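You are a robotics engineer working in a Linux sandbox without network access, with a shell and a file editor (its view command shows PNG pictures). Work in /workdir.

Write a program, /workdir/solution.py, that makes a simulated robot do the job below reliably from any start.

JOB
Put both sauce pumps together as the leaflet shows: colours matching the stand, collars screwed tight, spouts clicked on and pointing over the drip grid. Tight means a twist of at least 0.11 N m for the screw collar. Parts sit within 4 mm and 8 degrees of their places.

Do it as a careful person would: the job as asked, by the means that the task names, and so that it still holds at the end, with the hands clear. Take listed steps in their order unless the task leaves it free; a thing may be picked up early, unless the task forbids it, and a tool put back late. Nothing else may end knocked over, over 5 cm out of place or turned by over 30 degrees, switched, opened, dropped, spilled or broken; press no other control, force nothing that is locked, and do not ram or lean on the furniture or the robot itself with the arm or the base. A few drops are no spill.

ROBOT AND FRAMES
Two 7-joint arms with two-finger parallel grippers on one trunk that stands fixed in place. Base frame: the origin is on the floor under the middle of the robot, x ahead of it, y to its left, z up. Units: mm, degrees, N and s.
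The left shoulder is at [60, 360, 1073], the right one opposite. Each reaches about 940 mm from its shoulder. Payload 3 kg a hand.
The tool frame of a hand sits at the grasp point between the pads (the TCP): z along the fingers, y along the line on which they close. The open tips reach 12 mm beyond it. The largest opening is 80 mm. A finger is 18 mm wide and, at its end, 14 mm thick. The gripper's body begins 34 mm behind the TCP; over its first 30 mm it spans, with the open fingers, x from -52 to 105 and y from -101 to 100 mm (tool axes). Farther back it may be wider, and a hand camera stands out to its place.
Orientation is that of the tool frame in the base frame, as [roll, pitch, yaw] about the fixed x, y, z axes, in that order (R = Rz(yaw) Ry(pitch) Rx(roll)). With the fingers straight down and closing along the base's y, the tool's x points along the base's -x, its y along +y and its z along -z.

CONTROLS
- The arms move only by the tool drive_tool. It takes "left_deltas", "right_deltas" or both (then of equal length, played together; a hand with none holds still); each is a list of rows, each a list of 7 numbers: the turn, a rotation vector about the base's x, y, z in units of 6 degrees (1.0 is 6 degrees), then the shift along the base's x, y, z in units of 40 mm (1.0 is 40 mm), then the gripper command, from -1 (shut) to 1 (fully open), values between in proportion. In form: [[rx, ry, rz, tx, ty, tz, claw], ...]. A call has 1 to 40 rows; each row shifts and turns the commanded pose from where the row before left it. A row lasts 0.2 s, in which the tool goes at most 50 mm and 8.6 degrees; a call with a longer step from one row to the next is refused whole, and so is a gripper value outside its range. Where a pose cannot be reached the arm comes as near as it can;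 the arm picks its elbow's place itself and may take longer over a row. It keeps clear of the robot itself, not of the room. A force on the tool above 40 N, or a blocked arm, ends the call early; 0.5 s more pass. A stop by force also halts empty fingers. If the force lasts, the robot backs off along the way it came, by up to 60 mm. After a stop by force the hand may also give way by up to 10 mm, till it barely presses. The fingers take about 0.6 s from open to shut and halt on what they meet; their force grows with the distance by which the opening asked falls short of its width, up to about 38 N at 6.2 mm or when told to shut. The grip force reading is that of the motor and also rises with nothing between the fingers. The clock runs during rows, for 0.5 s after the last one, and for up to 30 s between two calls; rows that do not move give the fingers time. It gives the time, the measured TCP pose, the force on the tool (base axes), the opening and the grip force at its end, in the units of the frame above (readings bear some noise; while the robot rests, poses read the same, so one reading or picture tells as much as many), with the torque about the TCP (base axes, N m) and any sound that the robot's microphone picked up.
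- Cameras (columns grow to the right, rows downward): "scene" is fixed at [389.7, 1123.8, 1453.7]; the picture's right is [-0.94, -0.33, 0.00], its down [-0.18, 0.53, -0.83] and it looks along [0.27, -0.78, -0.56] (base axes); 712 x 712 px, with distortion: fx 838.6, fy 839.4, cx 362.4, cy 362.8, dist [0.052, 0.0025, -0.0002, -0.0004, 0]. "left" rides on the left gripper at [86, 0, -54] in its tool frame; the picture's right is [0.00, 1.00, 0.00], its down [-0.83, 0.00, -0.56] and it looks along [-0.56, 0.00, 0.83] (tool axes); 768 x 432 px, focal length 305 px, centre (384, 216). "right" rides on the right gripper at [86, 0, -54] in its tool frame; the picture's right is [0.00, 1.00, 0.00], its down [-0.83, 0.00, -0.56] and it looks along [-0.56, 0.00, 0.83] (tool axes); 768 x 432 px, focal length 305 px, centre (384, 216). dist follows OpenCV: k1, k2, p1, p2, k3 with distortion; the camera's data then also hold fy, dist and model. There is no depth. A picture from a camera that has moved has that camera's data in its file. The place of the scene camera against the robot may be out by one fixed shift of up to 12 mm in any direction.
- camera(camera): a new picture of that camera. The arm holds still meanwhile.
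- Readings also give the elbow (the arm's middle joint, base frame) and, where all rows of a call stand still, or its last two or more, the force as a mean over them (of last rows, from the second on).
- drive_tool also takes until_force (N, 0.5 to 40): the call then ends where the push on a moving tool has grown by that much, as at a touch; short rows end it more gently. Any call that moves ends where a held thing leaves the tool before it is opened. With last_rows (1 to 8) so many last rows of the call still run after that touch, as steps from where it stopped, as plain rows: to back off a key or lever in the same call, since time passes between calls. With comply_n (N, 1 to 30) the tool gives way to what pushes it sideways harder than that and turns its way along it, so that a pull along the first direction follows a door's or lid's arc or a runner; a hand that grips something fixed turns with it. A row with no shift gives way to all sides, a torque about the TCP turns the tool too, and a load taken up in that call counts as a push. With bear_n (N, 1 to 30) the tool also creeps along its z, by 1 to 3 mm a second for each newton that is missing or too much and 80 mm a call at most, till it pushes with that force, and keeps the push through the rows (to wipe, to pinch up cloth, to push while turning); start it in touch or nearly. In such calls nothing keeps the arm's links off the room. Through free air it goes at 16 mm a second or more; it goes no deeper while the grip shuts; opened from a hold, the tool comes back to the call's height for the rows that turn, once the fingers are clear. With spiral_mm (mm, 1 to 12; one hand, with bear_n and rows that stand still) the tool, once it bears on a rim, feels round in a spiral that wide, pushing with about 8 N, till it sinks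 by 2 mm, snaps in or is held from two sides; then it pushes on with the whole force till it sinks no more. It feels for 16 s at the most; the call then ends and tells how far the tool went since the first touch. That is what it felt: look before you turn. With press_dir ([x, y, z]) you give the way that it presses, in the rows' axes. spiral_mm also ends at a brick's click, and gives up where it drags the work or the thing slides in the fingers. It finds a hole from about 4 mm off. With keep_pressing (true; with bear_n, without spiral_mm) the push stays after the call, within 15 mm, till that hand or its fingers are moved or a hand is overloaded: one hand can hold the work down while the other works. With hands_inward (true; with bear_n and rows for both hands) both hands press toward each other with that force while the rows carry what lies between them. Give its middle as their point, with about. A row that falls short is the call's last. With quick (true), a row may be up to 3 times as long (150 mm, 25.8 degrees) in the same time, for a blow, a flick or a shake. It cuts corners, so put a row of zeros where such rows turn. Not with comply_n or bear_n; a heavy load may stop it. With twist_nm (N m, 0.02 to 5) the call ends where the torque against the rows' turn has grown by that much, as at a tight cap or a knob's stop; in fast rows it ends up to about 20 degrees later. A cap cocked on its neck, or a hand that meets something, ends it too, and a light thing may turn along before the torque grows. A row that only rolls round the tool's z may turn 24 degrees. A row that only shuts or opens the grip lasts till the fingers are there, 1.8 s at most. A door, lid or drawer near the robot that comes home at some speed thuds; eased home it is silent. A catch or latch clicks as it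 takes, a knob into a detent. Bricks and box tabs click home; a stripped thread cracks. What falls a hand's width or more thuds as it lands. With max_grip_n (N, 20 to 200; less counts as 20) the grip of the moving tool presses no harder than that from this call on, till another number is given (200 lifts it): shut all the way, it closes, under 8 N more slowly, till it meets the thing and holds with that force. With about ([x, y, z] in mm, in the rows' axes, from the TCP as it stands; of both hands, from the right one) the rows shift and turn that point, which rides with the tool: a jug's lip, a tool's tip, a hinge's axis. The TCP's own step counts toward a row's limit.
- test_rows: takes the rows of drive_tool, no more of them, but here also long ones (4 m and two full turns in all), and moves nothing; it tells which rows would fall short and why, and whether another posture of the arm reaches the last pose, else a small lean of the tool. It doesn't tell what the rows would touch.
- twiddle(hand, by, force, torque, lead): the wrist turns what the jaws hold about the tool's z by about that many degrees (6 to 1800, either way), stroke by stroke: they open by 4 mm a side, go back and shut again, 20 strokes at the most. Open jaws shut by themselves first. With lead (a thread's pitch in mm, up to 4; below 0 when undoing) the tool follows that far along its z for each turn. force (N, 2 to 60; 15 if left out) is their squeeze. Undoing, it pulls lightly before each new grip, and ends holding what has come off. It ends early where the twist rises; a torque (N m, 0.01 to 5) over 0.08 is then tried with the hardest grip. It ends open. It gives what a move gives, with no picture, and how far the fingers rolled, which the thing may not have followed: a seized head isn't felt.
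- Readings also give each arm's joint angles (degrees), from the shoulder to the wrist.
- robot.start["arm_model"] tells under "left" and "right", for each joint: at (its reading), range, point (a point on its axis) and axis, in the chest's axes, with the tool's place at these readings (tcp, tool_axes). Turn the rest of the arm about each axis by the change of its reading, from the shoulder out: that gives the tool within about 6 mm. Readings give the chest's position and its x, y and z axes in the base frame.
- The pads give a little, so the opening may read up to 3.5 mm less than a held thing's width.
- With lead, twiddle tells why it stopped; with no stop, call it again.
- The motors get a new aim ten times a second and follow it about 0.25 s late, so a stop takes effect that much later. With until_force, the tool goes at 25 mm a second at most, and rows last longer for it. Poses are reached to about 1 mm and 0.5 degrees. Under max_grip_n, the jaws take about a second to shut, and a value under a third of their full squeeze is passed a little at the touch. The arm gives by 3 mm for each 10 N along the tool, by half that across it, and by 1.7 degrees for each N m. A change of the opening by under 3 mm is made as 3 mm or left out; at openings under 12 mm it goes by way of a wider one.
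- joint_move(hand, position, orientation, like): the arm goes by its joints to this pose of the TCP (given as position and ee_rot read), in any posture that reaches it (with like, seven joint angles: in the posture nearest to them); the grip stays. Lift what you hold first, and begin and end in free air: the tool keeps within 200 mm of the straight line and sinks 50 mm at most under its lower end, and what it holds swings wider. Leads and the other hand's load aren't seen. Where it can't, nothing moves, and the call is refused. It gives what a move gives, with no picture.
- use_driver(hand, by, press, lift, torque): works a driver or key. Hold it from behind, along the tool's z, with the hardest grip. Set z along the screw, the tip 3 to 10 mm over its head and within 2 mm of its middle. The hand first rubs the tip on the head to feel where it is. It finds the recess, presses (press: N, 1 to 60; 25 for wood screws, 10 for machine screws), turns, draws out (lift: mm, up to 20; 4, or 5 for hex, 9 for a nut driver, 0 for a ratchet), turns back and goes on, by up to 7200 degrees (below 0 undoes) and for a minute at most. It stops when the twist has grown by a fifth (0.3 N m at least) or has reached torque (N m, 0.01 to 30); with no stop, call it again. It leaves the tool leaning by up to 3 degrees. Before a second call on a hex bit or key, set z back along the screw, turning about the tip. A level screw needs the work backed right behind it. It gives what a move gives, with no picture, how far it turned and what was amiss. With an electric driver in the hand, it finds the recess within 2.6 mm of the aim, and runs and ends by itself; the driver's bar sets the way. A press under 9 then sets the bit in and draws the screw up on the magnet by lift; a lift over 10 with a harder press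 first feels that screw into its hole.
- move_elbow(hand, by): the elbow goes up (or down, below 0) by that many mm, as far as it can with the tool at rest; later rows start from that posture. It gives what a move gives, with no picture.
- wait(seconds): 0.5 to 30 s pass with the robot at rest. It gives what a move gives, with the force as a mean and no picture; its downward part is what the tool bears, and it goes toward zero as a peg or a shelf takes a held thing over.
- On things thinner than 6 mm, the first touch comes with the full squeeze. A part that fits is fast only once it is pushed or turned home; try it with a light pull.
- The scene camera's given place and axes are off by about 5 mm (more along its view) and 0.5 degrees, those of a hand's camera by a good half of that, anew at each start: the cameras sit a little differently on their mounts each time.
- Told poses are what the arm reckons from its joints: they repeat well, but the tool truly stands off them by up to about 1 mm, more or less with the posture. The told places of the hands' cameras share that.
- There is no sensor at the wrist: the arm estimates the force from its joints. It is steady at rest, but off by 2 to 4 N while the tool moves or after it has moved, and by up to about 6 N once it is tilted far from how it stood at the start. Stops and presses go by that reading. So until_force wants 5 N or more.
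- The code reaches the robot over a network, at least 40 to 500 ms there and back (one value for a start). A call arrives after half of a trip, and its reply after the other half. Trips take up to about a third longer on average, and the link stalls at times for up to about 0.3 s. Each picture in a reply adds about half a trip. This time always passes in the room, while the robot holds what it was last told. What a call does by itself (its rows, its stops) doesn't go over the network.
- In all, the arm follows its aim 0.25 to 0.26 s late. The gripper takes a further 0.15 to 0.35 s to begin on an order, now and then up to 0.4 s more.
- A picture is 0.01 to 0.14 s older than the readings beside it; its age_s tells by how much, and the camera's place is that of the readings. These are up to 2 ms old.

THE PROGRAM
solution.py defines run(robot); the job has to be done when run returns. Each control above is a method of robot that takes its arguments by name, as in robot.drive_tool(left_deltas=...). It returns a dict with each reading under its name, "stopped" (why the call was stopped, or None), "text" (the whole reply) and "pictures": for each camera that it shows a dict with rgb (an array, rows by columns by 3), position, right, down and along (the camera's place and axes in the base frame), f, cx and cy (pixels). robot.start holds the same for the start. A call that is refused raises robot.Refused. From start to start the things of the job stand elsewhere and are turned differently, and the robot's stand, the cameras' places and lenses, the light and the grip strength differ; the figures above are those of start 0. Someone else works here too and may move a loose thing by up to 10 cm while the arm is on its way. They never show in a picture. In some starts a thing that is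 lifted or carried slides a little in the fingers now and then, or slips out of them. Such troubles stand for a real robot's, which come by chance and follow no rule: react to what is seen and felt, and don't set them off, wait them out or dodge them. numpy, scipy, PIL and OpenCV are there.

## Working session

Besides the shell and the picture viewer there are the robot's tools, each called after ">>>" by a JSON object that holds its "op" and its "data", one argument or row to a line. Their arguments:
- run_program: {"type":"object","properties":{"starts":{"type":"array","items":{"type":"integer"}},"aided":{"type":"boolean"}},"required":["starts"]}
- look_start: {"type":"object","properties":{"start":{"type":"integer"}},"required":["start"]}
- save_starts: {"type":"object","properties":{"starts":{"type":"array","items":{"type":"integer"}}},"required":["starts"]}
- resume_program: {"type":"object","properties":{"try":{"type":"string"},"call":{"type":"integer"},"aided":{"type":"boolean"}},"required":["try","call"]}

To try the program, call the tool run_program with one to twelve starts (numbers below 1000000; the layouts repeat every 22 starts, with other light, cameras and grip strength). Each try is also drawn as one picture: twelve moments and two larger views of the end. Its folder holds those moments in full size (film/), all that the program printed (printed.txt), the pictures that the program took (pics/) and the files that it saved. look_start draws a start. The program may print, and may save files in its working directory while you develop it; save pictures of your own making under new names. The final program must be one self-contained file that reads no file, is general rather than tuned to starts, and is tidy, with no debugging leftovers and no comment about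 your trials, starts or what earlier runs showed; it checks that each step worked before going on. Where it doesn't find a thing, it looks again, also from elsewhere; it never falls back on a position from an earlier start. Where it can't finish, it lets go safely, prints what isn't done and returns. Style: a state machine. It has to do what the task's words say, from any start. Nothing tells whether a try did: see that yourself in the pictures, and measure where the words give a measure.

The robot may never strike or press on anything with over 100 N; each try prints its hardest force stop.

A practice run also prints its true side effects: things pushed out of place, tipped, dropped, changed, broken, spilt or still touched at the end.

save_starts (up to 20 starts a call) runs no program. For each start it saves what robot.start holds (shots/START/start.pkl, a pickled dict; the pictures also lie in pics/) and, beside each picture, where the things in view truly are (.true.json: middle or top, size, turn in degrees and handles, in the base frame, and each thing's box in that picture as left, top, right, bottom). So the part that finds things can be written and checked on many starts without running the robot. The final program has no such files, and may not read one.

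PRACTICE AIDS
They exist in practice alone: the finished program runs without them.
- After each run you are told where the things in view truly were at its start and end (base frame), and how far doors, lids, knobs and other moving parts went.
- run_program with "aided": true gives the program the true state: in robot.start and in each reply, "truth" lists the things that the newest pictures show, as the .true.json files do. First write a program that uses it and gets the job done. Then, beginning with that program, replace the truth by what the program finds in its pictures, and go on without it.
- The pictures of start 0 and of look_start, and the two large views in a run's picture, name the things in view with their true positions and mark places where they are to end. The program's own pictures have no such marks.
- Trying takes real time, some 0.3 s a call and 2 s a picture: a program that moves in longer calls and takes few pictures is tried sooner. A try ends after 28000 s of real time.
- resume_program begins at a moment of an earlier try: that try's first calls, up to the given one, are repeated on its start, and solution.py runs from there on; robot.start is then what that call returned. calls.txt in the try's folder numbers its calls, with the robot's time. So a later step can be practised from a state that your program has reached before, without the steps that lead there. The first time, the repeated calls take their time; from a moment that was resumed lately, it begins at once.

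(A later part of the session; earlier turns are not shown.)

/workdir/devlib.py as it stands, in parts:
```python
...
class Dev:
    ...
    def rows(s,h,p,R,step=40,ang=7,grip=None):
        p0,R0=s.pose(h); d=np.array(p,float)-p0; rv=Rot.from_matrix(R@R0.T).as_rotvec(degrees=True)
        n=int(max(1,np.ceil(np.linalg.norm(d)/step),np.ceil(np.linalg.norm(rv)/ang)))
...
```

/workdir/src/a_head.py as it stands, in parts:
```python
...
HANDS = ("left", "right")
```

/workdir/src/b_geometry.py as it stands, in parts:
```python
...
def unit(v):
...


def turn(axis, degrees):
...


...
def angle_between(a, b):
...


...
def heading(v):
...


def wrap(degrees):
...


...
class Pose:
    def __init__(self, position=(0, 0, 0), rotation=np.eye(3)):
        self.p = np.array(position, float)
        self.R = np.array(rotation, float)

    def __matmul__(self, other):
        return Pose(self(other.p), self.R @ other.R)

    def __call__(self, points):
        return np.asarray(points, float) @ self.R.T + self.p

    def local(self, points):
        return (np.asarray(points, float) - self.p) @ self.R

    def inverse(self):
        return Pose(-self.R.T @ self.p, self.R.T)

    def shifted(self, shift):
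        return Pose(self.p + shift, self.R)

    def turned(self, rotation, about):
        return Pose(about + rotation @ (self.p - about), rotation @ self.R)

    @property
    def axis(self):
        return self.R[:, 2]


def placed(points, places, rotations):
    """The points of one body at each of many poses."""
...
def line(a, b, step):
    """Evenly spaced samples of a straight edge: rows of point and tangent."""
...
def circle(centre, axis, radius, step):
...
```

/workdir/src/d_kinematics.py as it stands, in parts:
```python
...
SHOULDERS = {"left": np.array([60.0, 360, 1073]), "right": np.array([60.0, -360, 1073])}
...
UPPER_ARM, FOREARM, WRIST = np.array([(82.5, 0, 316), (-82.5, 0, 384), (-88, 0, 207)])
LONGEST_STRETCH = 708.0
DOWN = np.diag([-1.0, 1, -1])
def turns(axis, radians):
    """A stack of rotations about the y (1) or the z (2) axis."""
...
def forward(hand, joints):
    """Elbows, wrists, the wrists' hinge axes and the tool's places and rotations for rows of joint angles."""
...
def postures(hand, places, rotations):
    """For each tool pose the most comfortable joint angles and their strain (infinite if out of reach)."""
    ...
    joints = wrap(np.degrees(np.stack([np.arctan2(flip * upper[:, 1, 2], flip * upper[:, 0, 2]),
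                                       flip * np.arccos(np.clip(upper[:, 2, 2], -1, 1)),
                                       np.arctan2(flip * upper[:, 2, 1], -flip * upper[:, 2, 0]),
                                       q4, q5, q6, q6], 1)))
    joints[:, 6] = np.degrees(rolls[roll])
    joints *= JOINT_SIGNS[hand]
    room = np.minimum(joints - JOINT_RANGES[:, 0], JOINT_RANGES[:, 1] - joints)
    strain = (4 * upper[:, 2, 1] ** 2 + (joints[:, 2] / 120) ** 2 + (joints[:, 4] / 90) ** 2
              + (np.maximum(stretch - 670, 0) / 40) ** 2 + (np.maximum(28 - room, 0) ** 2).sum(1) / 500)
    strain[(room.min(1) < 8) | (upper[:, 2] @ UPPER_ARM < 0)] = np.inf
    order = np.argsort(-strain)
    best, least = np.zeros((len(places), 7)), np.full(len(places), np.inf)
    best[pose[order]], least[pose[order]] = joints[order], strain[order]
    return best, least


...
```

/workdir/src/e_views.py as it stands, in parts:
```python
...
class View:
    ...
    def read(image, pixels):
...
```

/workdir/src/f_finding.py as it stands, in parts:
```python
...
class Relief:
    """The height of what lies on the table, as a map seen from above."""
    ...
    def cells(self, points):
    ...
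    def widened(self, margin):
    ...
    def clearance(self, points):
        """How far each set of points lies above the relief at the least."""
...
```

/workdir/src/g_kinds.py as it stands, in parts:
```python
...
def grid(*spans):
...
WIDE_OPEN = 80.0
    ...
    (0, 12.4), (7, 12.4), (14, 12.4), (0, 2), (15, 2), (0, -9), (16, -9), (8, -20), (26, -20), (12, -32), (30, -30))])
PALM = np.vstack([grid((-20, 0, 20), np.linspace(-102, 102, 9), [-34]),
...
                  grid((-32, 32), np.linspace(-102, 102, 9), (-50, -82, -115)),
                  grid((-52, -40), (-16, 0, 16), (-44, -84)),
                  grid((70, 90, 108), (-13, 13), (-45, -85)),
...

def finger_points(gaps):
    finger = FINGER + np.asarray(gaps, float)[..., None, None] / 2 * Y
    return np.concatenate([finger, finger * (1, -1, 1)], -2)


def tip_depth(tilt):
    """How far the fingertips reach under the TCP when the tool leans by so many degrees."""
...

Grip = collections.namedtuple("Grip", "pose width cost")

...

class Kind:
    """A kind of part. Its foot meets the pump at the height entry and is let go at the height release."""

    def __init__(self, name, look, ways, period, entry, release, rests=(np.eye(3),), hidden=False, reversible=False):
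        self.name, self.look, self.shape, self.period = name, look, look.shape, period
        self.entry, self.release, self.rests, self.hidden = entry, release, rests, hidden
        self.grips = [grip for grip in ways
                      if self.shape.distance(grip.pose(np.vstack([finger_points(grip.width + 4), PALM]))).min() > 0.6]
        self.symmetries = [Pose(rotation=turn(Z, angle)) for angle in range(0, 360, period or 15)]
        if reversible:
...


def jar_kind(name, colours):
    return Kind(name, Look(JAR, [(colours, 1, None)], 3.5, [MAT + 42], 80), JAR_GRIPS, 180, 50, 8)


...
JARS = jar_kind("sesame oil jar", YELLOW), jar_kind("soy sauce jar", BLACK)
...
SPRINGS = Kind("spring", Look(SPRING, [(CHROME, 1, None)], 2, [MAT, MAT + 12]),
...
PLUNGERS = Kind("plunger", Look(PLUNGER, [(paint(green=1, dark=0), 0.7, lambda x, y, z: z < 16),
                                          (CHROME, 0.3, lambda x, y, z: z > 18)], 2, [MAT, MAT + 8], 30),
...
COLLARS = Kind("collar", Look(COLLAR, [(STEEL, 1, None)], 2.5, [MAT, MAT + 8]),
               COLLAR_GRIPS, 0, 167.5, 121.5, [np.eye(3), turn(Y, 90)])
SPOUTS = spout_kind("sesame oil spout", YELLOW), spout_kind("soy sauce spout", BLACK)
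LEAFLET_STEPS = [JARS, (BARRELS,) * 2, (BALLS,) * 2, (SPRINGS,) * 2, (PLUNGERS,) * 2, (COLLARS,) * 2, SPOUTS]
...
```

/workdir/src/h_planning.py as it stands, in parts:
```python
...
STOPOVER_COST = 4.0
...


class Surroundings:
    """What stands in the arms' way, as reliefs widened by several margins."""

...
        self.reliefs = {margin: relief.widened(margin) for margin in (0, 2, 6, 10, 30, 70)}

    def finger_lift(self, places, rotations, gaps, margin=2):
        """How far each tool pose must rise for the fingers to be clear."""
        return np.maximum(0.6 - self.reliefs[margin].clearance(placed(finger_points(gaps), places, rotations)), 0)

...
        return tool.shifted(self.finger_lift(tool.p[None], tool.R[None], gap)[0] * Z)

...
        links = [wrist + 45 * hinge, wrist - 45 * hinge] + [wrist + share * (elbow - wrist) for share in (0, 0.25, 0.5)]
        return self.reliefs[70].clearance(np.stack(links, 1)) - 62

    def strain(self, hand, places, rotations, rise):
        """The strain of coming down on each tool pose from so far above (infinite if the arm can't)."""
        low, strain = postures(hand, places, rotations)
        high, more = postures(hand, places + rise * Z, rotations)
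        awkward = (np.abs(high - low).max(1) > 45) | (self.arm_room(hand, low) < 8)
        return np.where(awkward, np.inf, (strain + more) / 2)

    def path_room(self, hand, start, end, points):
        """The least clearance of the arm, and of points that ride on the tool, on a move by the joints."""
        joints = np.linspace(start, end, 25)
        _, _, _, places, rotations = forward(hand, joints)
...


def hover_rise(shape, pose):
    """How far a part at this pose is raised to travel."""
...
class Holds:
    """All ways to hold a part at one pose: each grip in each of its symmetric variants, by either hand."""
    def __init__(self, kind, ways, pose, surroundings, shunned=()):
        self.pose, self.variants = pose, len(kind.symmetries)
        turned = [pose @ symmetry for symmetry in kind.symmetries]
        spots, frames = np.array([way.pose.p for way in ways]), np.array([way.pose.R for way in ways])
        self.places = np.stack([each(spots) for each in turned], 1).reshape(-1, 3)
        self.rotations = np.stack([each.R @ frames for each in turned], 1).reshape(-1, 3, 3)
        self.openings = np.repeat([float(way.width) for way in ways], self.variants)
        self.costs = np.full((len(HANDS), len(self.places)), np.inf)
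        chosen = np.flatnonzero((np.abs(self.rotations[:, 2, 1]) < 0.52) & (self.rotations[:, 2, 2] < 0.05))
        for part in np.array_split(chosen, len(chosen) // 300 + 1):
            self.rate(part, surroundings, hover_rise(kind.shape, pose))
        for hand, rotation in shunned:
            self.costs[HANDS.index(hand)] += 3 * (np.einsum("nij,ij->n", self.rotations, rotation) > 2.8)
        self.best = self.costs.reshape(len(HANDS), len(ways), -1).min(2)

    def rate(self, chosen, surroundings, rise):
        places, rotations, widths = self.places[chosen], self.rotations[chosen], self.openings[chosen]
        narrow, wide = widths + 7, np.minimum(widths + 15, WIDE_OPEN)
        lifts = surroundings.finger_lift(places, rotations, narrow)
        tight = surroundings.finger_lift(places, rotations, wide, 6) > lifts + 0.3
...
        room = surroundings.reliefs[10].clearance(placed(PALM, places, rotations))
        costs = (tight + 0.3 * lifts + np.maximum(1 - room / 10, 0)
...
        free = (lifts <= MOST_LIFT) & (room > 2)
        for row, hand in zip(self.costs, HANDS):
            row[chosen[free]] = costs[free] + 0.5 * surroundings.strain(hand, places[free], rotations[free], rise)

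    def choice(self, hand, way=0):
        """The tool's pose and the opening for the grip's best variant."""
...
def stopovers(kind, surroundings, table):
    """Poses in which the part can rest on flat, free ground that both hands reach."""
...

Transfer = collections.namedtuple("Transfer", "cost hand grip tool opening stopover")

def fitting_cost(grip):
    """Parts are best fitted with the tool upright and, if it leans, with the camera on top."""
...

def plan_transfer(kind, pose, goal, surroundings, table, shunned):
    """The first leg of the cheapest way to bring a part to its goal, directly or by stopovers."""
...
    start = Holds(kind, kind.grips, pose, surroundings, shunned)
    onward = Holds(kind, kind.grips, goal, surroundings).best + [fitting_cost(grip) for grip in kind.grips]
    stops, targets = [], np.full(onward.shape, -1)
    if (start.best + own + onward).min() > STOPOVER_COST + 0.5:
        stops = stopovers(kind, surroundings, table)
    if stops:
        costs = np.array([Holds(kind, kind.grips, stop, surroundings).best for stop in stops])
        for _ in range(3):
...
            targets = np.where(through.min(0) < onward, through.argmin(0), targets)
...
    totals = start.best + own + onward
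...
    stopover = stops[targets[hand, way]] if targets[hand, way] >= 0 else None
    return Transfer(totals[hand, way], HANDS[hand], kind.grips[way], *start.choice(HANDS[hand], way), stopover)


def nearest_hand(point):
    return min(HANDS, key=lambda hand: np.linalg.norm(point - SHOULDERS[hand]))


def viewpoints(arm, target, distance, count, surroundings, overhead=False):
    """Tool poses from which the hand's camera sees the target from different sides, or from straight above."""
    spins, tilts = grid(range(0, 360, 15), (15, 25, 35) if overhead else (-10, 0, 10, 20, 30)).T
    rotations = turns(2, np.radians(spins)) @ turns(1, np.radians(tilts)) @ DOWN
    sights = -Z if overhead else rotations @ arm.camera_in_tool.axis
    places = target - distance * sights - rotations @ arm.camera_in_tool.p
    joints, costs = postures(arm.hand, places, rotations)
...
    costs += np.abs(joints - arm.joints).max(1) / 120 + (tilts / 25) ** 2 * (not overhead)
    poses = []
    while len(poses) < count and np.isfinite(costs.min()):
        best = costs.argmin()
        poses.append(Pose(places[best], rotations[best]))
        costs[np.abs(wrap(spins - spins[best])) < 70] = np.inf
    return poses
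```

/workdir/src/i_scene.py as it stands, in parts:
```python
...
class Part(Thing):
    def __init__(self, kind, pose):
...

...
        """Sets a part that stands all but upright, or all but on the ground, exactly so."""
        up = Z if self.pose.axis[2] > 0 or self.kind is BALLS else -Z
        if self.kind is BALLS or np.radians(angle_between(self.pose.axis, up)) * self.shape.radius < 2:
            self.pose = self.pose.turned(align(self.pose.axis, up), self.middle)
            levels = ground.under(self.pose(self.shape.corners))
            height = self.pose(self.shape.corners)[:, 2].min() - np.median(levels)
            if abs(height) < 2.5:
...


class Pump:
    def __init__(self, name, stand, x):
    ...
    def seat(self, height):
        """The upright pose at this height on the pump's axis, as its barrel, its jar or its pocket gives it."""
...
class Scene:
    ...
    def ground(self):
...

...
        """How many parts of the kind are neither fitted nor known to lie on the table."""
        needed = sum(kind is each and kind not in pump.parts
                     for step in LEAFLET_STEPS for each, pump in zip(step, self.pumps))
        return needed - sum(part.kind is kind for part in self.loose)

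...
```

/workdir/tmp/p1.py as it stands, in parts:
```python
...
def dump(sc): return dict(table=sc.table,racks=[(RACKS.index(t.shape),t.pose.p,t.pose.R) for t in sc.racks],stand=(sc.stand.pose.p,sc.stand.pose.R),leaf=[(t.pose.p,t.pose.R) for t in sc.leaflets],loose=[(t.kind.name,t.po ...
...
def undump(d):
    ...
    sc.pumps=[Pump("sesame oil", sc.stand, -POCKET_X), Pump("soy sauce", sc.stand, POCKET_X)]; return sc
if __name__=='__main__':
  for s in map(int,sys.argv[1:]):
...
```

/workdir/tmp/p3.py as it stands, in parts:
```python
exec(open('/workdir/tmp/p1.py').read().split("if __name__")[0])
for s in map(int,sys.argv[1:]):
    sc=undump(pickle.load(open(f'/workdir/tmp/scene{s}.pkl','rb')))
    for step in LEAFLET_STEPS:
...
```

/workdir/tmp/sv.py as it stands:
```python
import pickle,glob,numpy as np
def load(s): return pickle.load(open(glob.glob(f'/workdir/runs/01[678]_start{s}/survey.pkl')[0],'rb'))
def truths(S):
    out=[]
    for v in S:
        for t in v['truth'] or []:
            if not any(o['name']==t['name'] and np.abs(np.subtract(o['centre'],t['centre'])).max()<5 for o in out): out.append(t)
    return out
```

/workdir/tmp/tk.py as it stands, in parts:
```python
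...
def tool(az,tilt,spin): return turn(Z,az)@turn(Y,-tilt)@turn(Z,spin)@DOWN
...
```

```bash
cd /workdir && python - <<'E'
s=open('src/g_kinds.py').read()
def rep(a,b):
    global s
    assert s.count(a)==1,a
    s=s.replace(a,b)
rep(s[s.index("PALM = np.vstack"):s.index("def finger_points")],'''PALM = np.vstack([grid((-20, -7, 7, 20), np.linspace(-102, 102, 13), [-34]),
                  grid(np.linspace(-20, 20, 9), [0], [-34]),
                  grid((-32, 32), np.linspace(-102, 102, 13), (-50, -70, -92, -115)),
                  grid((-52, -40), (-16, 0, 16), (-44, -64, -84)),
                  grid((70, 90, 108), (-13, 0, 13), (-45, -65, -85)),
                  grid((-25, 25), (-92, -65, 65, 92), (-125, -160)),
                  *[circle(z * Z, Z, 46, 24)[:, :3] for z in (-130, -160, -190, -220)]])
LINK_UNDERSIDE = np.vstack([-60 * Z, circle(-48 * Z, Z, 35, 20)[:, :3]])


''')
rep(s[s.index("Grip = collections"):s.index("class Kind")],'''Grip = collections.namedtuple("Grip", "pose width slack cost")


def grips(width, spins, tilts, spot, slack, cost=0.0):
    """Grips that lean either way from a part's axis, and still hold if they are made higher by the slack.

    For each tilt, spot gives the TCP's offset from the axis toward the hand, and its height."""
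    found = []
    for spin, tilt, side in itertools.product(spins, tilts, (1, -1)):
        aside, height = spot(tilt)
        if side > 0 or tilt or aside:
            pose = Pose((side * aside, 0, height), turn(Y, side * tilt) @ DOWN)
            found.append(Grip(Pose(rotation=turn(Z, spin)) @ pose, width, slack, cost))
    return found


def rod_grips(width, spins, tilts, height, axis_height, cost):
    """Grips on a thin rod that lies on the table, with the fingertips just clear of the table."""
    return grips(width, spins, tilts, lambda tilt: (tip_depth(90 - tilt) + 0.6 - axis_height, height(tilt)),
                 min(axis_height - 3.5, 4), cost)


JAR_GRIPS = [grip for width, spin, half, cost in ((56, 90, 35, 0), (70, 0, 28, 0.4)) for grip in (
    grips(width, [spin], (0, 10, 20, 30), lambda tilt: (0, 74), 6, cost)
    + grips(width, [spin], (30, 37, 45), lambda tilt: (0.35 * half, 78), 4, cost + 0.2)
    + grips(width, [spin], (37, 45, 52, 60, 75), lambda tilt: (half - 11, 80), 2, cost + 0.6)
    + grips(width, [spin], (45, 52, 60), lambda tilt: (half - 3, 83), 2, cost + 3))]
BARREL_GRIPS = (grips(26, range(0, 180, 10), range(0, 91, 15), lambda tilt: (0, 89.5 + tip_depth(tilt)), 4)
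                + grips(26.4, (-20, -10, 0, 10, 20, 75, 90, 105), range(60, 136, 15), lambda tilt: (3, 46), 6, 0.2)
                + rod_grips(9, (0, 90), (90, 105, 120, 135), lambda tilt: 12, 7.5, 1)
                + grips(70, [0], range(45, 136, 15), lambda tilt: (16, 83), 8, 1)
                + grips(56, [90], range(45, 136, 15), lambda tilt: (22, 83), 8, 1))
BALL_GRIPS = (grips(14, [0], (0, 10, 20, 30, 45), lambda tilt: (0, 0.6 + tip_depth(tilt)), 3)
              + grips(14, [0], (0, 10, 20, 30, 45), lambda tilt: (4.5, 0.6 + tip_depth(tilt)), 2, 1))
SPRING_GRIPS = (grips(15.2, [0], (0, 10, 20, 30, 45), lambda tilt: (0, 17 + tip_depth(tilt)), 6)
                + rod_grips(15.2, [0], (30, 45, 60, 75, 90), lambda tilt: 15 + tip_depth(tilt), 7.6, 0.3))
PLUNGER_GRIPS = (grips(9.7, [0], (0, 10, 20, 30, 45), lambda tilt: (0, 52), 10)
                 + rod_grips(9.7, [0], (45, 60, 75, 90), lambda tilt: 48, 5.8, 0.3)
                 + rod_grips(16.6, [0], (60, 75, 90, 105, 120, 135), lambda tilt: 8, 8.3, 0.5))
COLLAR_GRIPS = (grips(36.6, [0], (0, 7, 15, 30), lambda tilt: (0, 5 + tip_depth(tilt)), 5)
                + grips(36.6, [0], (15, 30, 45, 60), lambda tilt: (0, 1.5 + tip_depth(tilt)), 5, 0.3)
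                + grips(36.6, [0], (120, 135, 150, 180), lambda tilt: (0, 17.2 - tip_depth(tilt)), 5, 0.3))
SPOUT_GRIPS = (grips(28, (-120, -105, -90, -75, -60, 60, 75, 90, 105, 120), (0, 10, 20, 30, 45),
                     lambda tilt: (0, 2 + tip_depth(tilt)), 10)
               + grips(28, (-10, 10, 170, 190), (45, 60), lambda tilt: (8, 3), 3, 1)
               + grips(28, (-90, 90), (135, 150, 180), lambda tilt: (0, 20.5 - tip_depth(tilt)), 5, 0.3)
               + grips(28, (-10, 10, 170, 190), (120, 135), lambda tilt: (10, 12), 3, 1))


''')
rep("period or 15","period or 10")
open('src/g_kinds.py','w').write(s)

s=open('src/d_kinematics.py').read()
rep("LONGEST_STRETCH = 708.0","LONGEST_STRETCH = 715.0")
rep("+ (np.maximum(stretch - 670, 0) / 40) ** 2 + (np","+ (np.maximum(stretch - 670, 0) / 35) ** 4 + (np")
open('src/d_kinematics.py','w').write(s)

s=open('src/h_planning.py').read()
rep("MOST_LIFT = 2.5\n","")
rep(s[s.index("    def __init__(self, things):"):s.index("    def strain(")],'''    def __init__(self, things):
        relief = Relief(things)
        self.reliefs = {margin: relief.widened(margin) for margin in (0, 2, 6, 14, 30)}

    def room(self, points, places, rotations, margin):
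        return self.reliefs[margin].clearance(placed(points, places, rotations))

    def lift(self, places, rotations, gaps):
        """How far each tool pose must rise for the gripper to be clear."""
        return np.maximum(np.maximum(0.6 - self.room(finger_points(gaps), places, rotations, 2),
                                     2 - self.room(PALM, places, rotations, 6)), 0)

    def lifted(self, tool, gap):
        return tool.shifted(self.lift(tool.p[None], tool.R[None], gap)[0] * Z)

    def arm_room(self, hand, joints):
        elbow, wrist, hinge, _, _ = forward(hand, joints)
        links = [wrist + 35 * hinge, wrist - 35 * hinge] + [wrist + share * (elbow - wrist) for share in (0.2, 0.4)]
        return self.reliefs[30].clearance(np.concatenate([link[:, None] + LINK_UNDERSIDE for link in links], 1))

''')
rep('''        return min(self.reliefs[30].clearance(placed(points, places, rotations)).min(),
                   self.arm_room(hand, joints).min())''','''        return min(self.room(points, places, rotations, 30).min(), self.arm_room(hand, joints).min())''')
rep(s[s.index("        self.openings = np.repeat"):s.index("        self.costs = np.full")],'''        self.openings, self.slacks = np.repeat([(way.width, way.slack) for way in ways], self.variants, 0).T * 1.0
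''')
rep(s[s.index("        lifts = surroundings.finger_lift("):s.index("        for row, hand in zip")],'''        lifts = surroundings.lift(places, rotations, narrow)
        places = places + lifts[:, None] * Z
        tight = surroundings.room(finger_points(wide), places, rotations, 6) < 0.3
        self.openings[chosen] = np.where(tight, narrow, wide)
        costs = (tight + lifts / self.slacks[chosen] + np.clip(1 - surroundings.room(PALM, places, rotations, 14) / 8, 0, 1)
                 + 10 * rotations[:, 2, 1] ** 2 + 0.6 * (1 + rotations[:, 2, 2]))
        free = lifts <= self.slacks[chosen]
''')
rep('''    points = placed(np.vstack([finger_points(WIDE_OPEN), PALM]), places, rotations)
    costs[surroundings.reliefs[10].clearance(points) < 8] = np.inf
''','''    costs[surroundings.room(np.vstack([finger_points(WIDE_OPEN), PALM]), places, rotations, 14) < 8] = np.inf
''')
rep(s[s.index("def plan_transfer"):s.index("def nearest_hand")],'''def plan_transfer(part, now, goal, later, table, shunned, fitting):
    """The first leg of the cheapest way to bring a part to its goal. Unless it is due for fitting, it stops over."""
    kind = part.kind
    own = np.array([grip.cost for grip in kind.grips])
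    start = Holds(kind, kind.grips, part.pose, now, shunned)
    onward = Holds(kind, kind.grips, goal, later).best + [fitting_cost(grip) for grip in kind.grips]
    options, stops = [onward + (0 if fitting else np.inf)], []
    if (start.best + own + options[0]).min() > STOPOVER_COST + 0.5 and np.isfinite(start.best.min()):
        stops = stopovers(kind, later, table)
    if stops:
        costs = np.array([Holds(kind, kind.grips, stop, later).best for stop in stops])
        for _ in range(3):
            through = costs + STOPOVER_COST + (costs + own + onward).min((1, 2))[:, None, None]
            onward = np.minimum(through.min(0), onward)
        options += list(through)
    totals = start.best + own + np.array(options)
    option, hand, way = np.unravel_index(totals.argmin(), totals.shape)
    return Transfer(totals.min(), part, HANDS[hand], kind.grips[way], *start.choice(HANDS[hand], way),
                    ([None] + stops)[option])


''')
rep('"cost hand grip tool opening stopover"','"cost part hand grip tool opening stopover"')
open('src/h_planning.py','w').write(s)

s=open('src/i_scene.py').read()
rep('''                self.pose = self.pose.shifted(-height * Z)
''','''                self.pose = self.pose.shifted(-height * Z)
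        elif not self.kind.period:
            self.pose = self.pose @ Pose(rotation=turn(Z, heading(Z @ self.pose.R)))
''')
rep('''    def missing(self, kind):''','''    def foreseen(self, kind):
        """The parts that will stand on the pumps when the kind's turn comes."""
        return [Part(each, pump.seat(each.release)) for step in LEAFLET_STEPS[:kind.step]
                for each, pump in zip(step, self.pumps)]

    def plan(self, part, pump, shunned=(), fitting=True):
        kind, things = part.kind, self.things(without=part)
        now = Surroundings(things)
        later = now if fitting else Surroundings(things + self.foreseen(kind))
        return plan_transfer(part, now, pump.seat(kind.release), later, self.table, shunned, fitting)

    def plan_aside(self, part, shunned=()):
        pump = self.pumps[LEAFLET_STEPS[part.kind.step].index(part.kind)]
        return self.plan(part, pump, shunned, fitting=False)

    def hemmed_in(self, part):
        """Whether the part will be much harder to take once the pumps have grown to its step."""
        kind = part.kind
        staying = [other for other in self.loose if other is not part and other.kind.step >= kind.step]
        now, later = (Holds(kind, kind.grips, part.pose, Surroundings(self.racks + [self.stand] + staying + grown))
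                      for grown in ([], self.foreseen(kind)))
        return later.best.min() > now.best.min() + STOPOVER_COST

    def blockers(self, part):
        """The loose parts without which the part could be taken."""
        others = [other for other in self.loose
                  if other is not part and np.linalg.norm(other.middle - part.middle) < 200]
        return [other for other in others if np.isfinite(Holds(part.kind, part.kind.grips, part.pose, Surroundings(
            [thing for thing in self.things(without=part) if thing is not other])).best.min())]

    def missing(self, kind):''')
open('src/i_scene.py','w').write(s)

s=open('src/g_kinds.py').read()
rep('''
def jar_kind(''','''    @property
    def step(self):
        return [self in step for step in LEAFLET_STEPS].index(True)


def jar_kind(''')
open('src/g_kinds.py','w').write(s)
E
cat > tmp/p2.py <<'E'
# dry run of the planner on the cached scenes
exec(open('/workdir/tmp/p1.py').read().split("if __name__")[0])
def lean(R): return round(angle_between(-R[:,2],Z))
def nm(k): return k.name.split()[-1][:3]
def diag(sc,part):
    kind=part.kind; su=Surroundings(sc.things(part)); H=Holds(kind,kind.grips,part.pose,su)
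    w=np.repeat([g.width for g in kind.grips],H.variants)
    o=(np.abs(H.rotations[:,2,1])<.52)&(H.rotations[:,2,2]<.05); lf=.6-su.room(finger_points(w+7),H.places,H.rotations,2); rm=2-su.room(PALM,H.places,H.rotations,6)
    out=f"\n  {kind.name} {part.middle} axis {part.pose.axis.round(2).tolist()} free {np.isfinite(H.costs).sum(1)}"; rows=[]
    for h in HANDS:
        q,st=postures(h,H.places,H.rotations); q2,st2=postures(h,H.places+hover_rise(kind.shape,part.pose)*Z,H.rotations); ar=su.arm_room(h,q)
        for i in np.flatnonzero(o&np.isfinite(st)):
            g=kind.grips[i//H.variants]; jump=np.abs(q[i]-q2[i]).max()
            rows.append((max(lf[i]-g.slack,0)+max(rm[i]-g.slack,0)/2+max(8-ar[i],0)/4+3*(jump>45),f"\n    {h[0]} at{g.pose.p.round().tolist()} t{angle_between(-g.pose.axis,Z):.0f} lean{angle_between(-H.rotations[i][:,2],Z):.0f} cam{H.rotations[i][2,0]:.1f} lift{lf[i]:.1f} palm{rm[i]:.0f} slack{g.slack} arm{ar[i]:.0f} st{st[i]:.1f},{st2[i]:.1f} jump{jump:.0f}"))
    return out+''.join(r[1] for r in sorted(rows)[:2])
for s in map(int,sys.argv[1:]):
    sc=undump(pickle.load(open(f'/workdir/tmp/scene{s}.pkl','rb'))); out=[]; t0=time.time(); n=0; notes=''
    def do(tr,goal=None):
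        global n; n+=1
        su=Surroundings(sc.things(tr.part)); tool,op=Holds(tr.part.kind,[tr.grip],tr.stopover or goal,su).choice(tr.hand)
        if tr.stopover: tr.part.pose=tr.stopover
        return f"{tr.hand[0].upper()}{lean(tr.tool.R)}{'t' if tr.opening-tr.grip.width<8 else ''}>{lean(tool.R)}{'t' if op-tr.grip.width<8 else ''}"+(f"({tr.cost:.0f})" if tr.cost>9 else '')
    for part in list(sc.loose):
        if part.kind not in JARS and sc.hemmed_in(part):
            tr=sc.plan_aside(part)
            if np.isfinite(tr.cost): out.append('*'+nm(part.kind)+':'+do(tr))
            else: out.append('*'+nm(part.kind)+':FAIL'); notes+=diag(sc,part)
    for step in LEAFLET_STEPS:
        for kind,pump in zip(step,sc.pumps):
            c=[p for p in sc.loose if p.kind is kind]
            if not c: continue
            msg=nm(kind)+':'; k=0
            for leg in range(5):
                tr=min((sc.plan(p,pump) for p in c),key=lambda t:t.cost); k+=1
                if not np.isfinite(tr.cost):
                    b=[sc.plan_aside(o) for o in sc.blockers(tr.part)]; b=[t for t in b if np.isfinite(t.cost)]
                    if not b: msg+='FAIL'; notes+=diag(sc,tr.part); k=9; break
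                    tr=min(b,key=lambda t:t.cost); msg+='['+nm(tr.part.kind)+']'
                msg+=do(tr,pump.seat(kind.release))
                if tr.stopover is None: break
                msg+=','
            part=tr.part; sc.loose.remove(part); part.pose=pump.seat(112 if kind is COLLARS else kind.release); pump.parts[kind]=part
            if k>1 or tr.cost>3: out.append(msg)
    print(s,' '.join(out),n,f'{time.time()-t0:.0f}s',notes,flush=True)
E
python - <<'E'
exec(open('/workdir/tmp/p1.py').read().split("if __name__")[0])
for s in range(22):
    sc=undump(pickle.load(open(f'/workdir/tmp/scene{s}.pkl','rb'))); g=sc.ground()
    for p in sc.loose: p.settle(g)
    pickle.dump(dump(sc),open(f'/workdir/tmp/scene{s}.pkl','wb'))
E
python tmp/p2.py $(seq 0 10) > tmp/p2a.txt 2>&1 & python tmp/p2.py $(seq 11 21) > tmp/p2b.txt 2>&1; wait; cat tmp/p2a.txt tmp/p2b.txt
```

```text
0  14 5s 
1 bar:R45>33,L58>15 spo:L22>20 15 10s 
2 bar:L31>32,L58>15 15 10s 
3 jar:R39>45,L0>0 bar:L17>17,L58>15 bar:L22>60 16 16s 
4 spo:L25t>20 14 4s 
5 jar:FAIL bar:L19>19,L43>30 bar:R32>32,L58>15 plu:[col]R8>7,[col]L0>0,[col]L0>0,[col]L0>0,[col]L0>0, plu:FAIL 17 24s 
  sesame oil jar [952.  541.2 788.8] axis [0.21, -0.05, 0.98] free [0 0]
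  plunger [735.9  33.1 747.9] axis [-0.14, 0.99, -0.05] free [3 8]
    l at[-5.0, 0.0, 8.0] t90 lean10 cam0.0 lift4.0 palm-20 slack4 arm133 st1.8,2.0 jump12
    l at[-5.0, 0.0, 8.0] t90 lean3 cam0.0 lift-0.4 palm-10 slack4 arm120 st1.8,2.0 jump11
6 jar:R26>20,L0>0 bar:L15>10,L28>45 bar:FAIL 15 8s 
  barrel [862.6 -17.6 768. ] axis [0.95, 0.09, 0.29] free [0 0]
    l at[8.0, 0.0, 12.0] t120 lean47 cam0.7 lift-0.4 palm19 slack4.0 arm57 st0.9,0.4 jump16
    r at[8.0, 0.0, 12.0] t120 lean47 cam0.7 lift-0.4 palm19 slack4.0 arm67 st0.7,0.5 jump16
7 bar:R17>17,R28>45 bar:L10>10,L28>45 16 12s 
8 bar:R21>19,R58>15 spo:L26t>10 15 10s 
9 bar:R47>47,R43>30 15 9s 
10 jar:R30t>30,L0>0 bal:L45t>45 spr:R0>0,L0>0 16 6s 
11 plu:[col]L0>0,[col]L0>0,[col]L0>0,[col]L0>0,[col]L0>0, 17 21s 
12  14 7s 
13 bar:R29>30,L58>15 bar:L32>32,R28>45 16 13s 
14  14 5s 
15 jar:R20>20,L0>0 bar:L2>2,L58>15 spo:FAIL spo:R0>0,L0>0 16 13s 
  sesame oil spout [633.  684.7 750.5] axis [0.27, 0.96, -0.0] free [4 0]
    l at[8.0, -1.0, 3.0] t60 lean35 cam-0.5 lift3.0 palm-1 slack3 arm152 st0.1,0.1 jump13
    l at[8.0, -1.0, 3.0] t60 lean35 cam0.5 lift3.0 palm-6 slack3 arm152 st0.1,0.1 jump13
16 *bar:L17>17 jar:FAIL jar:R10>10,L0>0 bar:L6>2,L43>30 16 9s 
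  sesame oil jar [935.8 594.5 792.2] axis [0.18, -0.01, 0.98] free [0 0]
17 jar:L47>52 bar:L2>2,L58>15 bal:FAIL 14 6s 
  ball [797.9  46.3 747. ] axis [-0.0, 0.0, 1.0] free [0 0]
    r at[4.0, 0.0, 16.0] t45 lean45 cam0.7 lift-0.0 palm28 slack2 arm56 st1.1,0.4 jump17
    l at[0.0, 0.0, 14.0] t10 lean10 cam-0.2 lift-0.0 palm52 slack3 arm28 st0.2,0.0 jump14
18 bar:L38>45 bar:R18>17,L58>15 15 8s 
19 bar:L33>45 14 4s 
20 jar:R10>10,L0>0 15 5s 
21 jar:R30>30,L0>0 bar:R43>47,L43>30 16 10s 
```

```bash
cd /workdir && cat > tmp/p5.py <<'E'
exec(open('/workdir/tmp/p1.py').read().split("if __name__")[0])
LONGEST_STRETCH=760
def stretch(h,P):
    rolls=np.radians(np.arange(0,360,3.)); r=P.R.T@(P.p-SHOULDERS[h]); return np.linalg.norm(turns(2,rolls)@r-WRIST,axis=1).min()
for s in (5,16,17,18,20):
    sc=undump(pickle.load(open(f'/workdir/tmp/scene{s}.pkl','rb'))); part=[p for p in sc.loose if p.kind is JARS[0]][0]
    bearing=heading(SHOULDERS['left']-part.middle); print(s,part.middle,'off',round(wrap(bearing-heading(part.pose.R[:,0]))))
    for name,skews,inset,lat in (('face',[0],11,0),('face3',[0],3,0),('skew10',[-10,10],8,0),('skew20',[-20,20],8,0),('pinch',[0],16,1)):
        best=[]
        for spin,t,h,k,sg in itertools.product((0,90,180,270),range(30,91,5),(60,70,80),skews,(1,-1)):
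            half,oth=(28,35) if spin%180==0 else (35,28)
            if lat and h<80: continue
            P=part.pose@Pose(rotation=turn(Z,spin))@Pose((half-inset,lat*sg*(oth-1),h),turn(Z,k)@turn(Y,t)@DOWN)
            best.append((round(stretch('left',P)),spin,t,h))
        print('   ',name,min(best))
sc=undump(pickle.load(open(f'/workdir/tmp/scene15.pkl','rb'))); part=[p for p in sc.loose if p.kind is SPOUTS[0]][0]
su=Surroundings(sc.things(part)+sc.foreseen(part.kind)); k=part.kind
H=Holds(k,k.grips,part.pose,su); G=Holds(k,k.grips,sc.pumps[0].seat(k.release),su)
for i,g in enumerate(k.grips):
    if abs(g.pose.R[1,1])>.9: print(g.pose.p,round(angle_between(-g.pose.axis,Z)),g.pose.R[2,0].round(1),H.best[:,i],G.best[:,i], su.lift(G.places[i:i+1],G.rotations[i:i+1],35))
E
python tmp/p5.py
```

```text
5 [952.  541.2 788.8] off 26
    face (710, 0, 85, 80)
    face3 (703, 0, 80, 80)
    skew10 (708, 0, 65, 70)
    skew20 (708, 0, 60, 80)
    pinch (701, 0, 75, 80)
16 [935.8 594.5 792.2] off 128
    face (712, 90, 80, 80)
    face3 (706, 90, 80, 80)
    skew10 (700, 90, 85, 80)
    skew20 (699, 90, 70, 80)
    pinch (697, 90, 80, 80)
17 [952.7 553.2 790.4] off 67
    face (704, 90, 70, 80)
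    face3 (697, 90, 70, 80)
    skew10 (701, 90, 60, 80)
    skew20 (701, 90, 60, 80)
    pinch (697, 90, 75, 80)
18 [961.7 306.8 790.1] off 77
    face (693, 90, 65, 80)
    face3 (686, 90, 60, 80)
    skew10 (690, 90, 80, 80)
    skew20 (691, 90, 60, 80)
    pinch (693, 90, 60, 80)
20 [917.3 616.4 793.8] off 123
    face (687, 90, 70, 80)
    face3 (681, 90, 65, 80)
    skew10 (681, 90, 60, 80)
    skew20 (681, 90, 55, 80)
    pinch (676, 90, 65, 80)
[-7.9  1.4  3. ] 45 -0.7 [inf inf] [0.6 0.4] [0.]
[ 7.9 -1.4  3. ] 60 0.9 [3.4 inf] [inf inf] [21.5]
[-7.9  1.4  3. ] 60 -0.9 [inf inf] [2.1 1. ] [0.]
[7.9 1.4 3. ] 45 0.7 [inf inf] [1.2 inf] [0.]
[7.9 1.4 3. ] 60 0.9 [0.8 inf] [inf inf] [21.5]
[-7.9 -1.4  3. ] 60 -0.9 [inf inf] [1.6 1.2] [0.]
[-7.9  1.4  3. ] 45 0.7 [inf inf] [0.6 0.4] [0.]
[-7.9  1.4  3. ] 60 0.9 [inf inf] [1.7 0.8] [0.]
[ 7.9 -1.4  3. ] 60 -0.9 [3.2 inf] [inf inf] [79.5]
[7.9 1.4 3. ] 45 -0.7 [inf inf] [inf inf] [26.2]
[-7.9 -1.4  3. ] 60 0.9 [inf inf] [1.1 1. ] [0.]
[7.9 1.4 3. ] 60 -0.9 [0.8 inf] [inf inf] [63.9]
```

```bash
cd /workdir && cat > tmp/p6.py <<'E'
exec(open('/workdir/tmp/p1.py').read().split("if __name__")[0])
ims=[]
for s,x,y in eval(sys.argv[1]):
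    sc=undump(pickle.load(open(f'/workdir/tmp/scene{s}.pkl','rb'))); r=Relief(sc.things()); c=r.cells(np.array([x,y,0.]))
    h=r.heights[c[0]-75:c[0]+75,c[1]-75:c[1]+75][::-1,::-1]
    im=cv2.applyColorMap(np.clip(np.sqrt(h-740)*24,0,255).astype('u1'),cv2.COLORMAP_TURBO); im=cv2.resize(im,None,fx=3,fy=3,interpolation=cv2.INTER_NEAREST)
    for hd in HANDS:
        d=unit((SHOULDERS[hd]-(x,y,0))[:2]); cv2.line(im,(225,225),(int(225-d[1]*200),int(225-d[0]*200)),(255,255,255),1)
    ims.append(im)
cv2.imwrite('tmp/m.png',np.hstack(ims))
E
python tmp/p6.py "[(6,850,-18),(17,798,46),(11,740,80)]"
```

```text
(no output)
```

View /workdir/tmp/m.png

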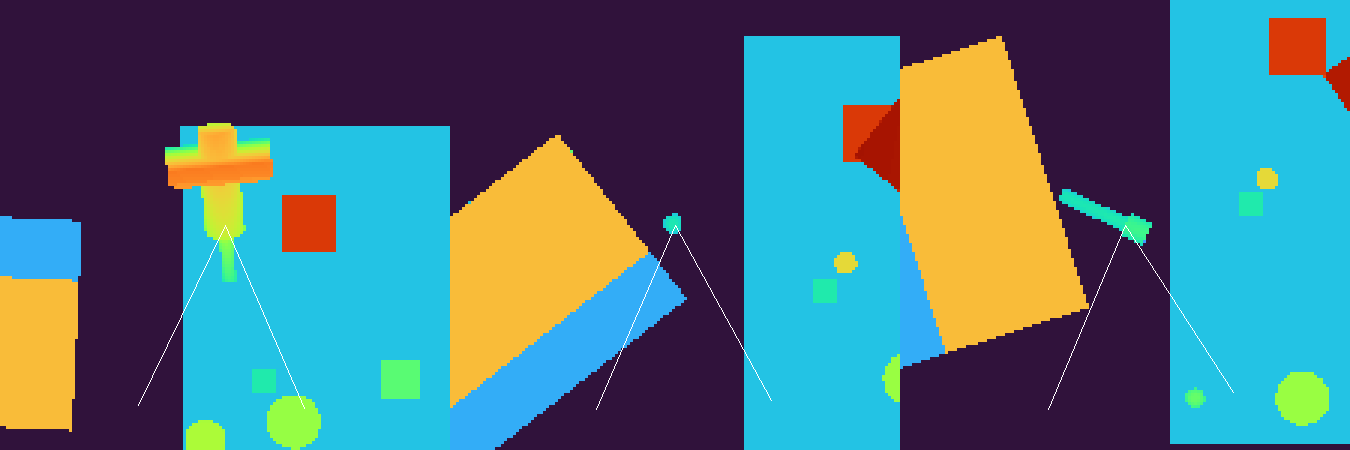

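```bash
cd /workdir && python - <<'E'
s=open('src/g_kinds.py').read()
def rep(a,b):
    global s
    assert s.count(a)==1,a
    s=s.replace(a,b)
rep('''def grips(width, spins, tilts, spot, slack, cost=0.0):''','''def grips(width, spins, tilts, spot, slack, cost=0.0, rolls=(0,)):''')
rep('''    for spin, tilt, side in itertools.product(spins, tilts, (1, -1)):''','''    for spin, tilt, side, roll in itertools.product(spins, tilts, (1, -1), rolls):''')
rep("turn(Y, side * tilt) @ DOWN)","turn(X, roll) @ turn(Y, side * tilt) @ DOWN)")
rep("(37, 45, 52, 60, 75), lambda tilt: (half - 11, 80), 2, cost + 0.6)","(37, 45, 52, 60, 68, 75, 82), lambda tilt: (half - 11, 80), 2, cost + 0.6)")
rep("(45, 52, 60), lambda tilt: (half - 3, 83), 2, cost + 3))]","(52, 60, 68, 75, 82), lambda tilt: (half - 4, 81), 2, cost + 2))]")
rep('''                + rod_grips(9, (0, 90), (90, 105, 120, 135), lambda tilt: 12, 7.5, 1)
''','''                + rod_grips(9, (-6, 0, 6, 90), (82, 90, 97, 105, 120, 135), lambda tilt: 15, 8.5, 1)
                + rod_grips(9, (-6, 0, 6, 90), (82, 90, 97, 105, 120, 135), lambda tilt: 6, 6.5, 1.5)
''')
rep('''              + grips(14, [0], (0, 10, 20, 30, 45), lambda tilt: (4.5, 0.6 + tip_depth(tilt)), 2, 1))''','''              + [grip for aside in (-5.5, 0, 5.5) for grip in grips(
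                  14, [0], (5, 12, 20, 30, 45)[:3 if aside < 0 else 5], lambda tilt: (aside, 0.6 + tip_depth(tilt)),
                  3, 1, (-4, 0, 4))])''')
rep('''               + grips(28, (-10, 10, 170, 190), (45, 60), lambda tilt: (8, 3), 3, 1)
               + grips(28, (-90, 90), (135, 150, 180), lambda tilt: (0, 20.5 - tip_depth(tilt)), 5, 0.3)
               + grips(28, (-10, 10, 170, 190), (120, 135), lambda tilt: (10, 12), 3, 1))''','''               + grips(28, (-9, 9, 171, 189), (40, 45, 52, 60), lambda tilt: (8, 3), 3, 1)
               + grips(28, (-9, 9, 171, 189), (120, 135), lambda tilt: (9, 0), 3, 1))''')
rep('''            self.symmetries += [pose.turned(turn(X, 180), self.shape.middle) for pose in self.symmetries]
''','''            self.symmetries += [pose.turned(turn(X, 180), self.shape.middle) for pose in self.symmetries]
        self.swivels = range(0, 360 if period == 360 else 1, 45)
''')
rep('''SPRING_GRIPS, 0, 126, 112, hidden=True, reversible=True)''','''SPRING_GRIPS, 0, 126, 112, [np.eye(3), turn(Y, -90)], hidden=True, reversible=True)''')
rep('''PLUNGER_GRIPS, 0, 126, 104.3)''','''PLUNGER_GRIPS, 0, 126, 104.3, [np.eye(3), turn(Y, -94.3)])''')
rep("[np.eye(3), turn(Y, 90)])","[np.eye(3), turn(Y, -90)])")
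open('src/g_kinds.py','w').write(s)
s=open('src/h_planning.py').read()
rep('''def plan_transfer(''','''def seatings(kind, ways, goal, surroundings, shunned=()):
    """The holds at the goal; a spout may also go on pointing elsewhere, at the cost of turning it afterwards."""
    found = [Holds(kind, ways, goal @ Pose(rotation=turn(Z, yaw)), surroundings, shunned) for yaw in kind.swivels]
    for holds in found[1:]:
        holds.best += STOPOVER_COST
    return found


def plan_transfer(''')
rep('''    onward = Holds(kind, kind.grips, goal, later).best + [fitting_cost(grip) for grip in kind.grips]
''','''    onward = np.min([holds.best for holds in seatings(kind, kind.grips, goal, later)], 0)
    onward += [fitting_cost(grip) for grip in kind.grips]
''')
open('src/h_planning.py','w').write(s)
s=open('src/i_scene.py').read()
rep('''        """The loose parts without which the part could be taken."""
        others = [other for other in self.loose
                  if other is not part and np.linalg.norm(other.middle - part.middle) < 200]
        return [other for other in others if np.isfinite(Holds(part.kind, part.kind.grips, part.pose, Surroundings(
            [thing for thing in self.things(without=part) if thing is not other])).best.min())]
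''','''        """The loose parts without any one of which the part could be taken."""
        things = self.things(without=part)
        if np.isfinite(part.taking_cost(things)):
            return []
        return [other for other in self.loose if 0 < np.linalg.norm(other.middle - part.middle) < 200
                and np.isfinite(part.taking_cost([thing for thing in things if thing is not other]))]
''')
rep('''        kind = part.kind
        staying = [other for other in self.loose if other is not part and other.kind.step >= kind.step]
        now, later = (Holds(kind, kind.grips, part.pose, Surroundings(self.racks + [self.stand] + staying + grown))
                      for grown in ([], self.foreseen(kind)))
        return later.best.min() > now.best.min() + STOPOVER_COST
''','''        staying = self.racks + [self.stand] + [other for other in self.loose
                                               if other is not part and other.kind.step >= part.kind.step]
        return part.taking_cost(staying + self.foreseen(part.kind)) > part.taking_cost(staying) + STOPOVER_COST
''')
rep('''    def settle(self, ground):''','''    def taking_cost(self, obstacles):
        holds = Holds(self.kind, self.kind.grips, self.pose, Surroundings(obstacles))
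        return (holds.best + [grip.cost for grip in self.kind.grips]).min()

    def settle(self, ground):''')
open('src/i_scene.py','w').write(s)
s=open('tmp/p2.py').read()
rep("tool,op=Holds(tr.part.kind,[tr.grip],tr.stopover or goal,su).choice(tr.hand)","H=[Holds(tr.part.kind,[tr.grip],tr.stopover,su)] if tr.stopover else seatings(tr.part.kind,[tr.grip],goal,su); tool,op=min(H,key=lambda h:h.best[HANDS.index(tr.hand),0]).choice(tr.hand)")
rep("if tr.cost>9","if tr.cost>8")
open('tmp/p2.py','w').write(s)
E
python tmp/p2.py $(seq 0 10) > tmp/p2a.txt 2>&1 & python tmp/p2.py $(seq 11 21) > tmp/p2b.txt 2>&1; wait; cat tmp/p2a.txt tmp/p2b.txt
```

```text
0  14 9s 
1 bar:R45>33,L58>15 spo:L22>20 15 13s 
2 bar:L31>32(9),L58>15 15 13s 
3 jar:R39>45,L0>0 bar:L17>17,L58>15 bar:L22>60 16 22s 
4 spo:L25t>20 14 8s 
5 jar:FAIL bar:L19>19,L43>30 bar:R32>32,L58>15 plu:R12>11,L49>45 15 17s 
  sesame oil jar [952.  541.2 788.8] axis [0.21, -0.05, 0.98] free [0 0]
6 jar:R26>20,L0>0 bar:L15>10,L28>45 bar:L47t>47t(15),L2>75 17 22s 
7 bar:R17>17,R28>45 bar:L10>10,L28>45 16 16s 
8 bar:R21>19,R58>15 spo:L26t>10 15 13s 
9 bar:R47>47(8),R43>30 15 12s 
10 jar:R30t>30,L0>0 bal:L45t>45 spr:R0>0,L0>0 16 10s 
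11 plu:L44>41(8),R49>45 15 14s 
12  14 10s 
13 bar:R29>30,L58>15 bar:L32>32,R28>45 16 19s 
14  14 9s 
15 jar:R20>20,L0>0 bar:L2>2,L58>15 spo:L30>60 spo:R0>0,L0>0 17 18s 
16 *bar:L17>17 jar:FAIL jar:R10>10,L0>0 bar:L6>2,L43>30 16 14s 
  sesame oil jar [935.8 594.5 792.2] axis [0.18, -0.01, 0.98] free [0 0]
17 *bal:R30t>30 jar:L47>52 bar:L2>2,L58>15 16 15s 
18 bar:L38>45 bar:R18>17(8),L58>15 15 12s 
19 bar:L33>45 14 8s 
20 jar:R10>10,L0>0 15 10s 
21 jar:R30>30,L0>0 bar:R43>47(8),L43>30 16 14s 
```

```bash
cd /workdir && sed -i 's/(upper\[:, 2\] @ UPPER_ARM < 0)\]/(upper[:, 2] @ UPPER_ARM < -100)]/' src/d_kinematics.py && python tmp/p2.py 5 16 17 & cd /workdir; sleep 1; python tmp/p2.py 9 21 18 > tmp/o.txt; wait; cat tmp/o.txt
```

```text
5 jar:L55>68 bar:L19>19,L43>30 bar:R32>32,L58>15 plu:R12>11,L49>45 16 18s 
16 *bar:L17>17 jar:L65>75 jar:R10>10,L0>0 bar:L6>2,L43>30 17 15s 
17 *bal:L5>5 jar:L47>52 bar:L2>2,L58>15 16 15s 
9 bar:R47>47(8),R43>30 15 13s 
21 jar:R30>30,L0>0 bar:R43>47(8),L43>30 16 14s 
18 bar:L38>45 bar:R18>17(8),L58>15 15 13s 
```

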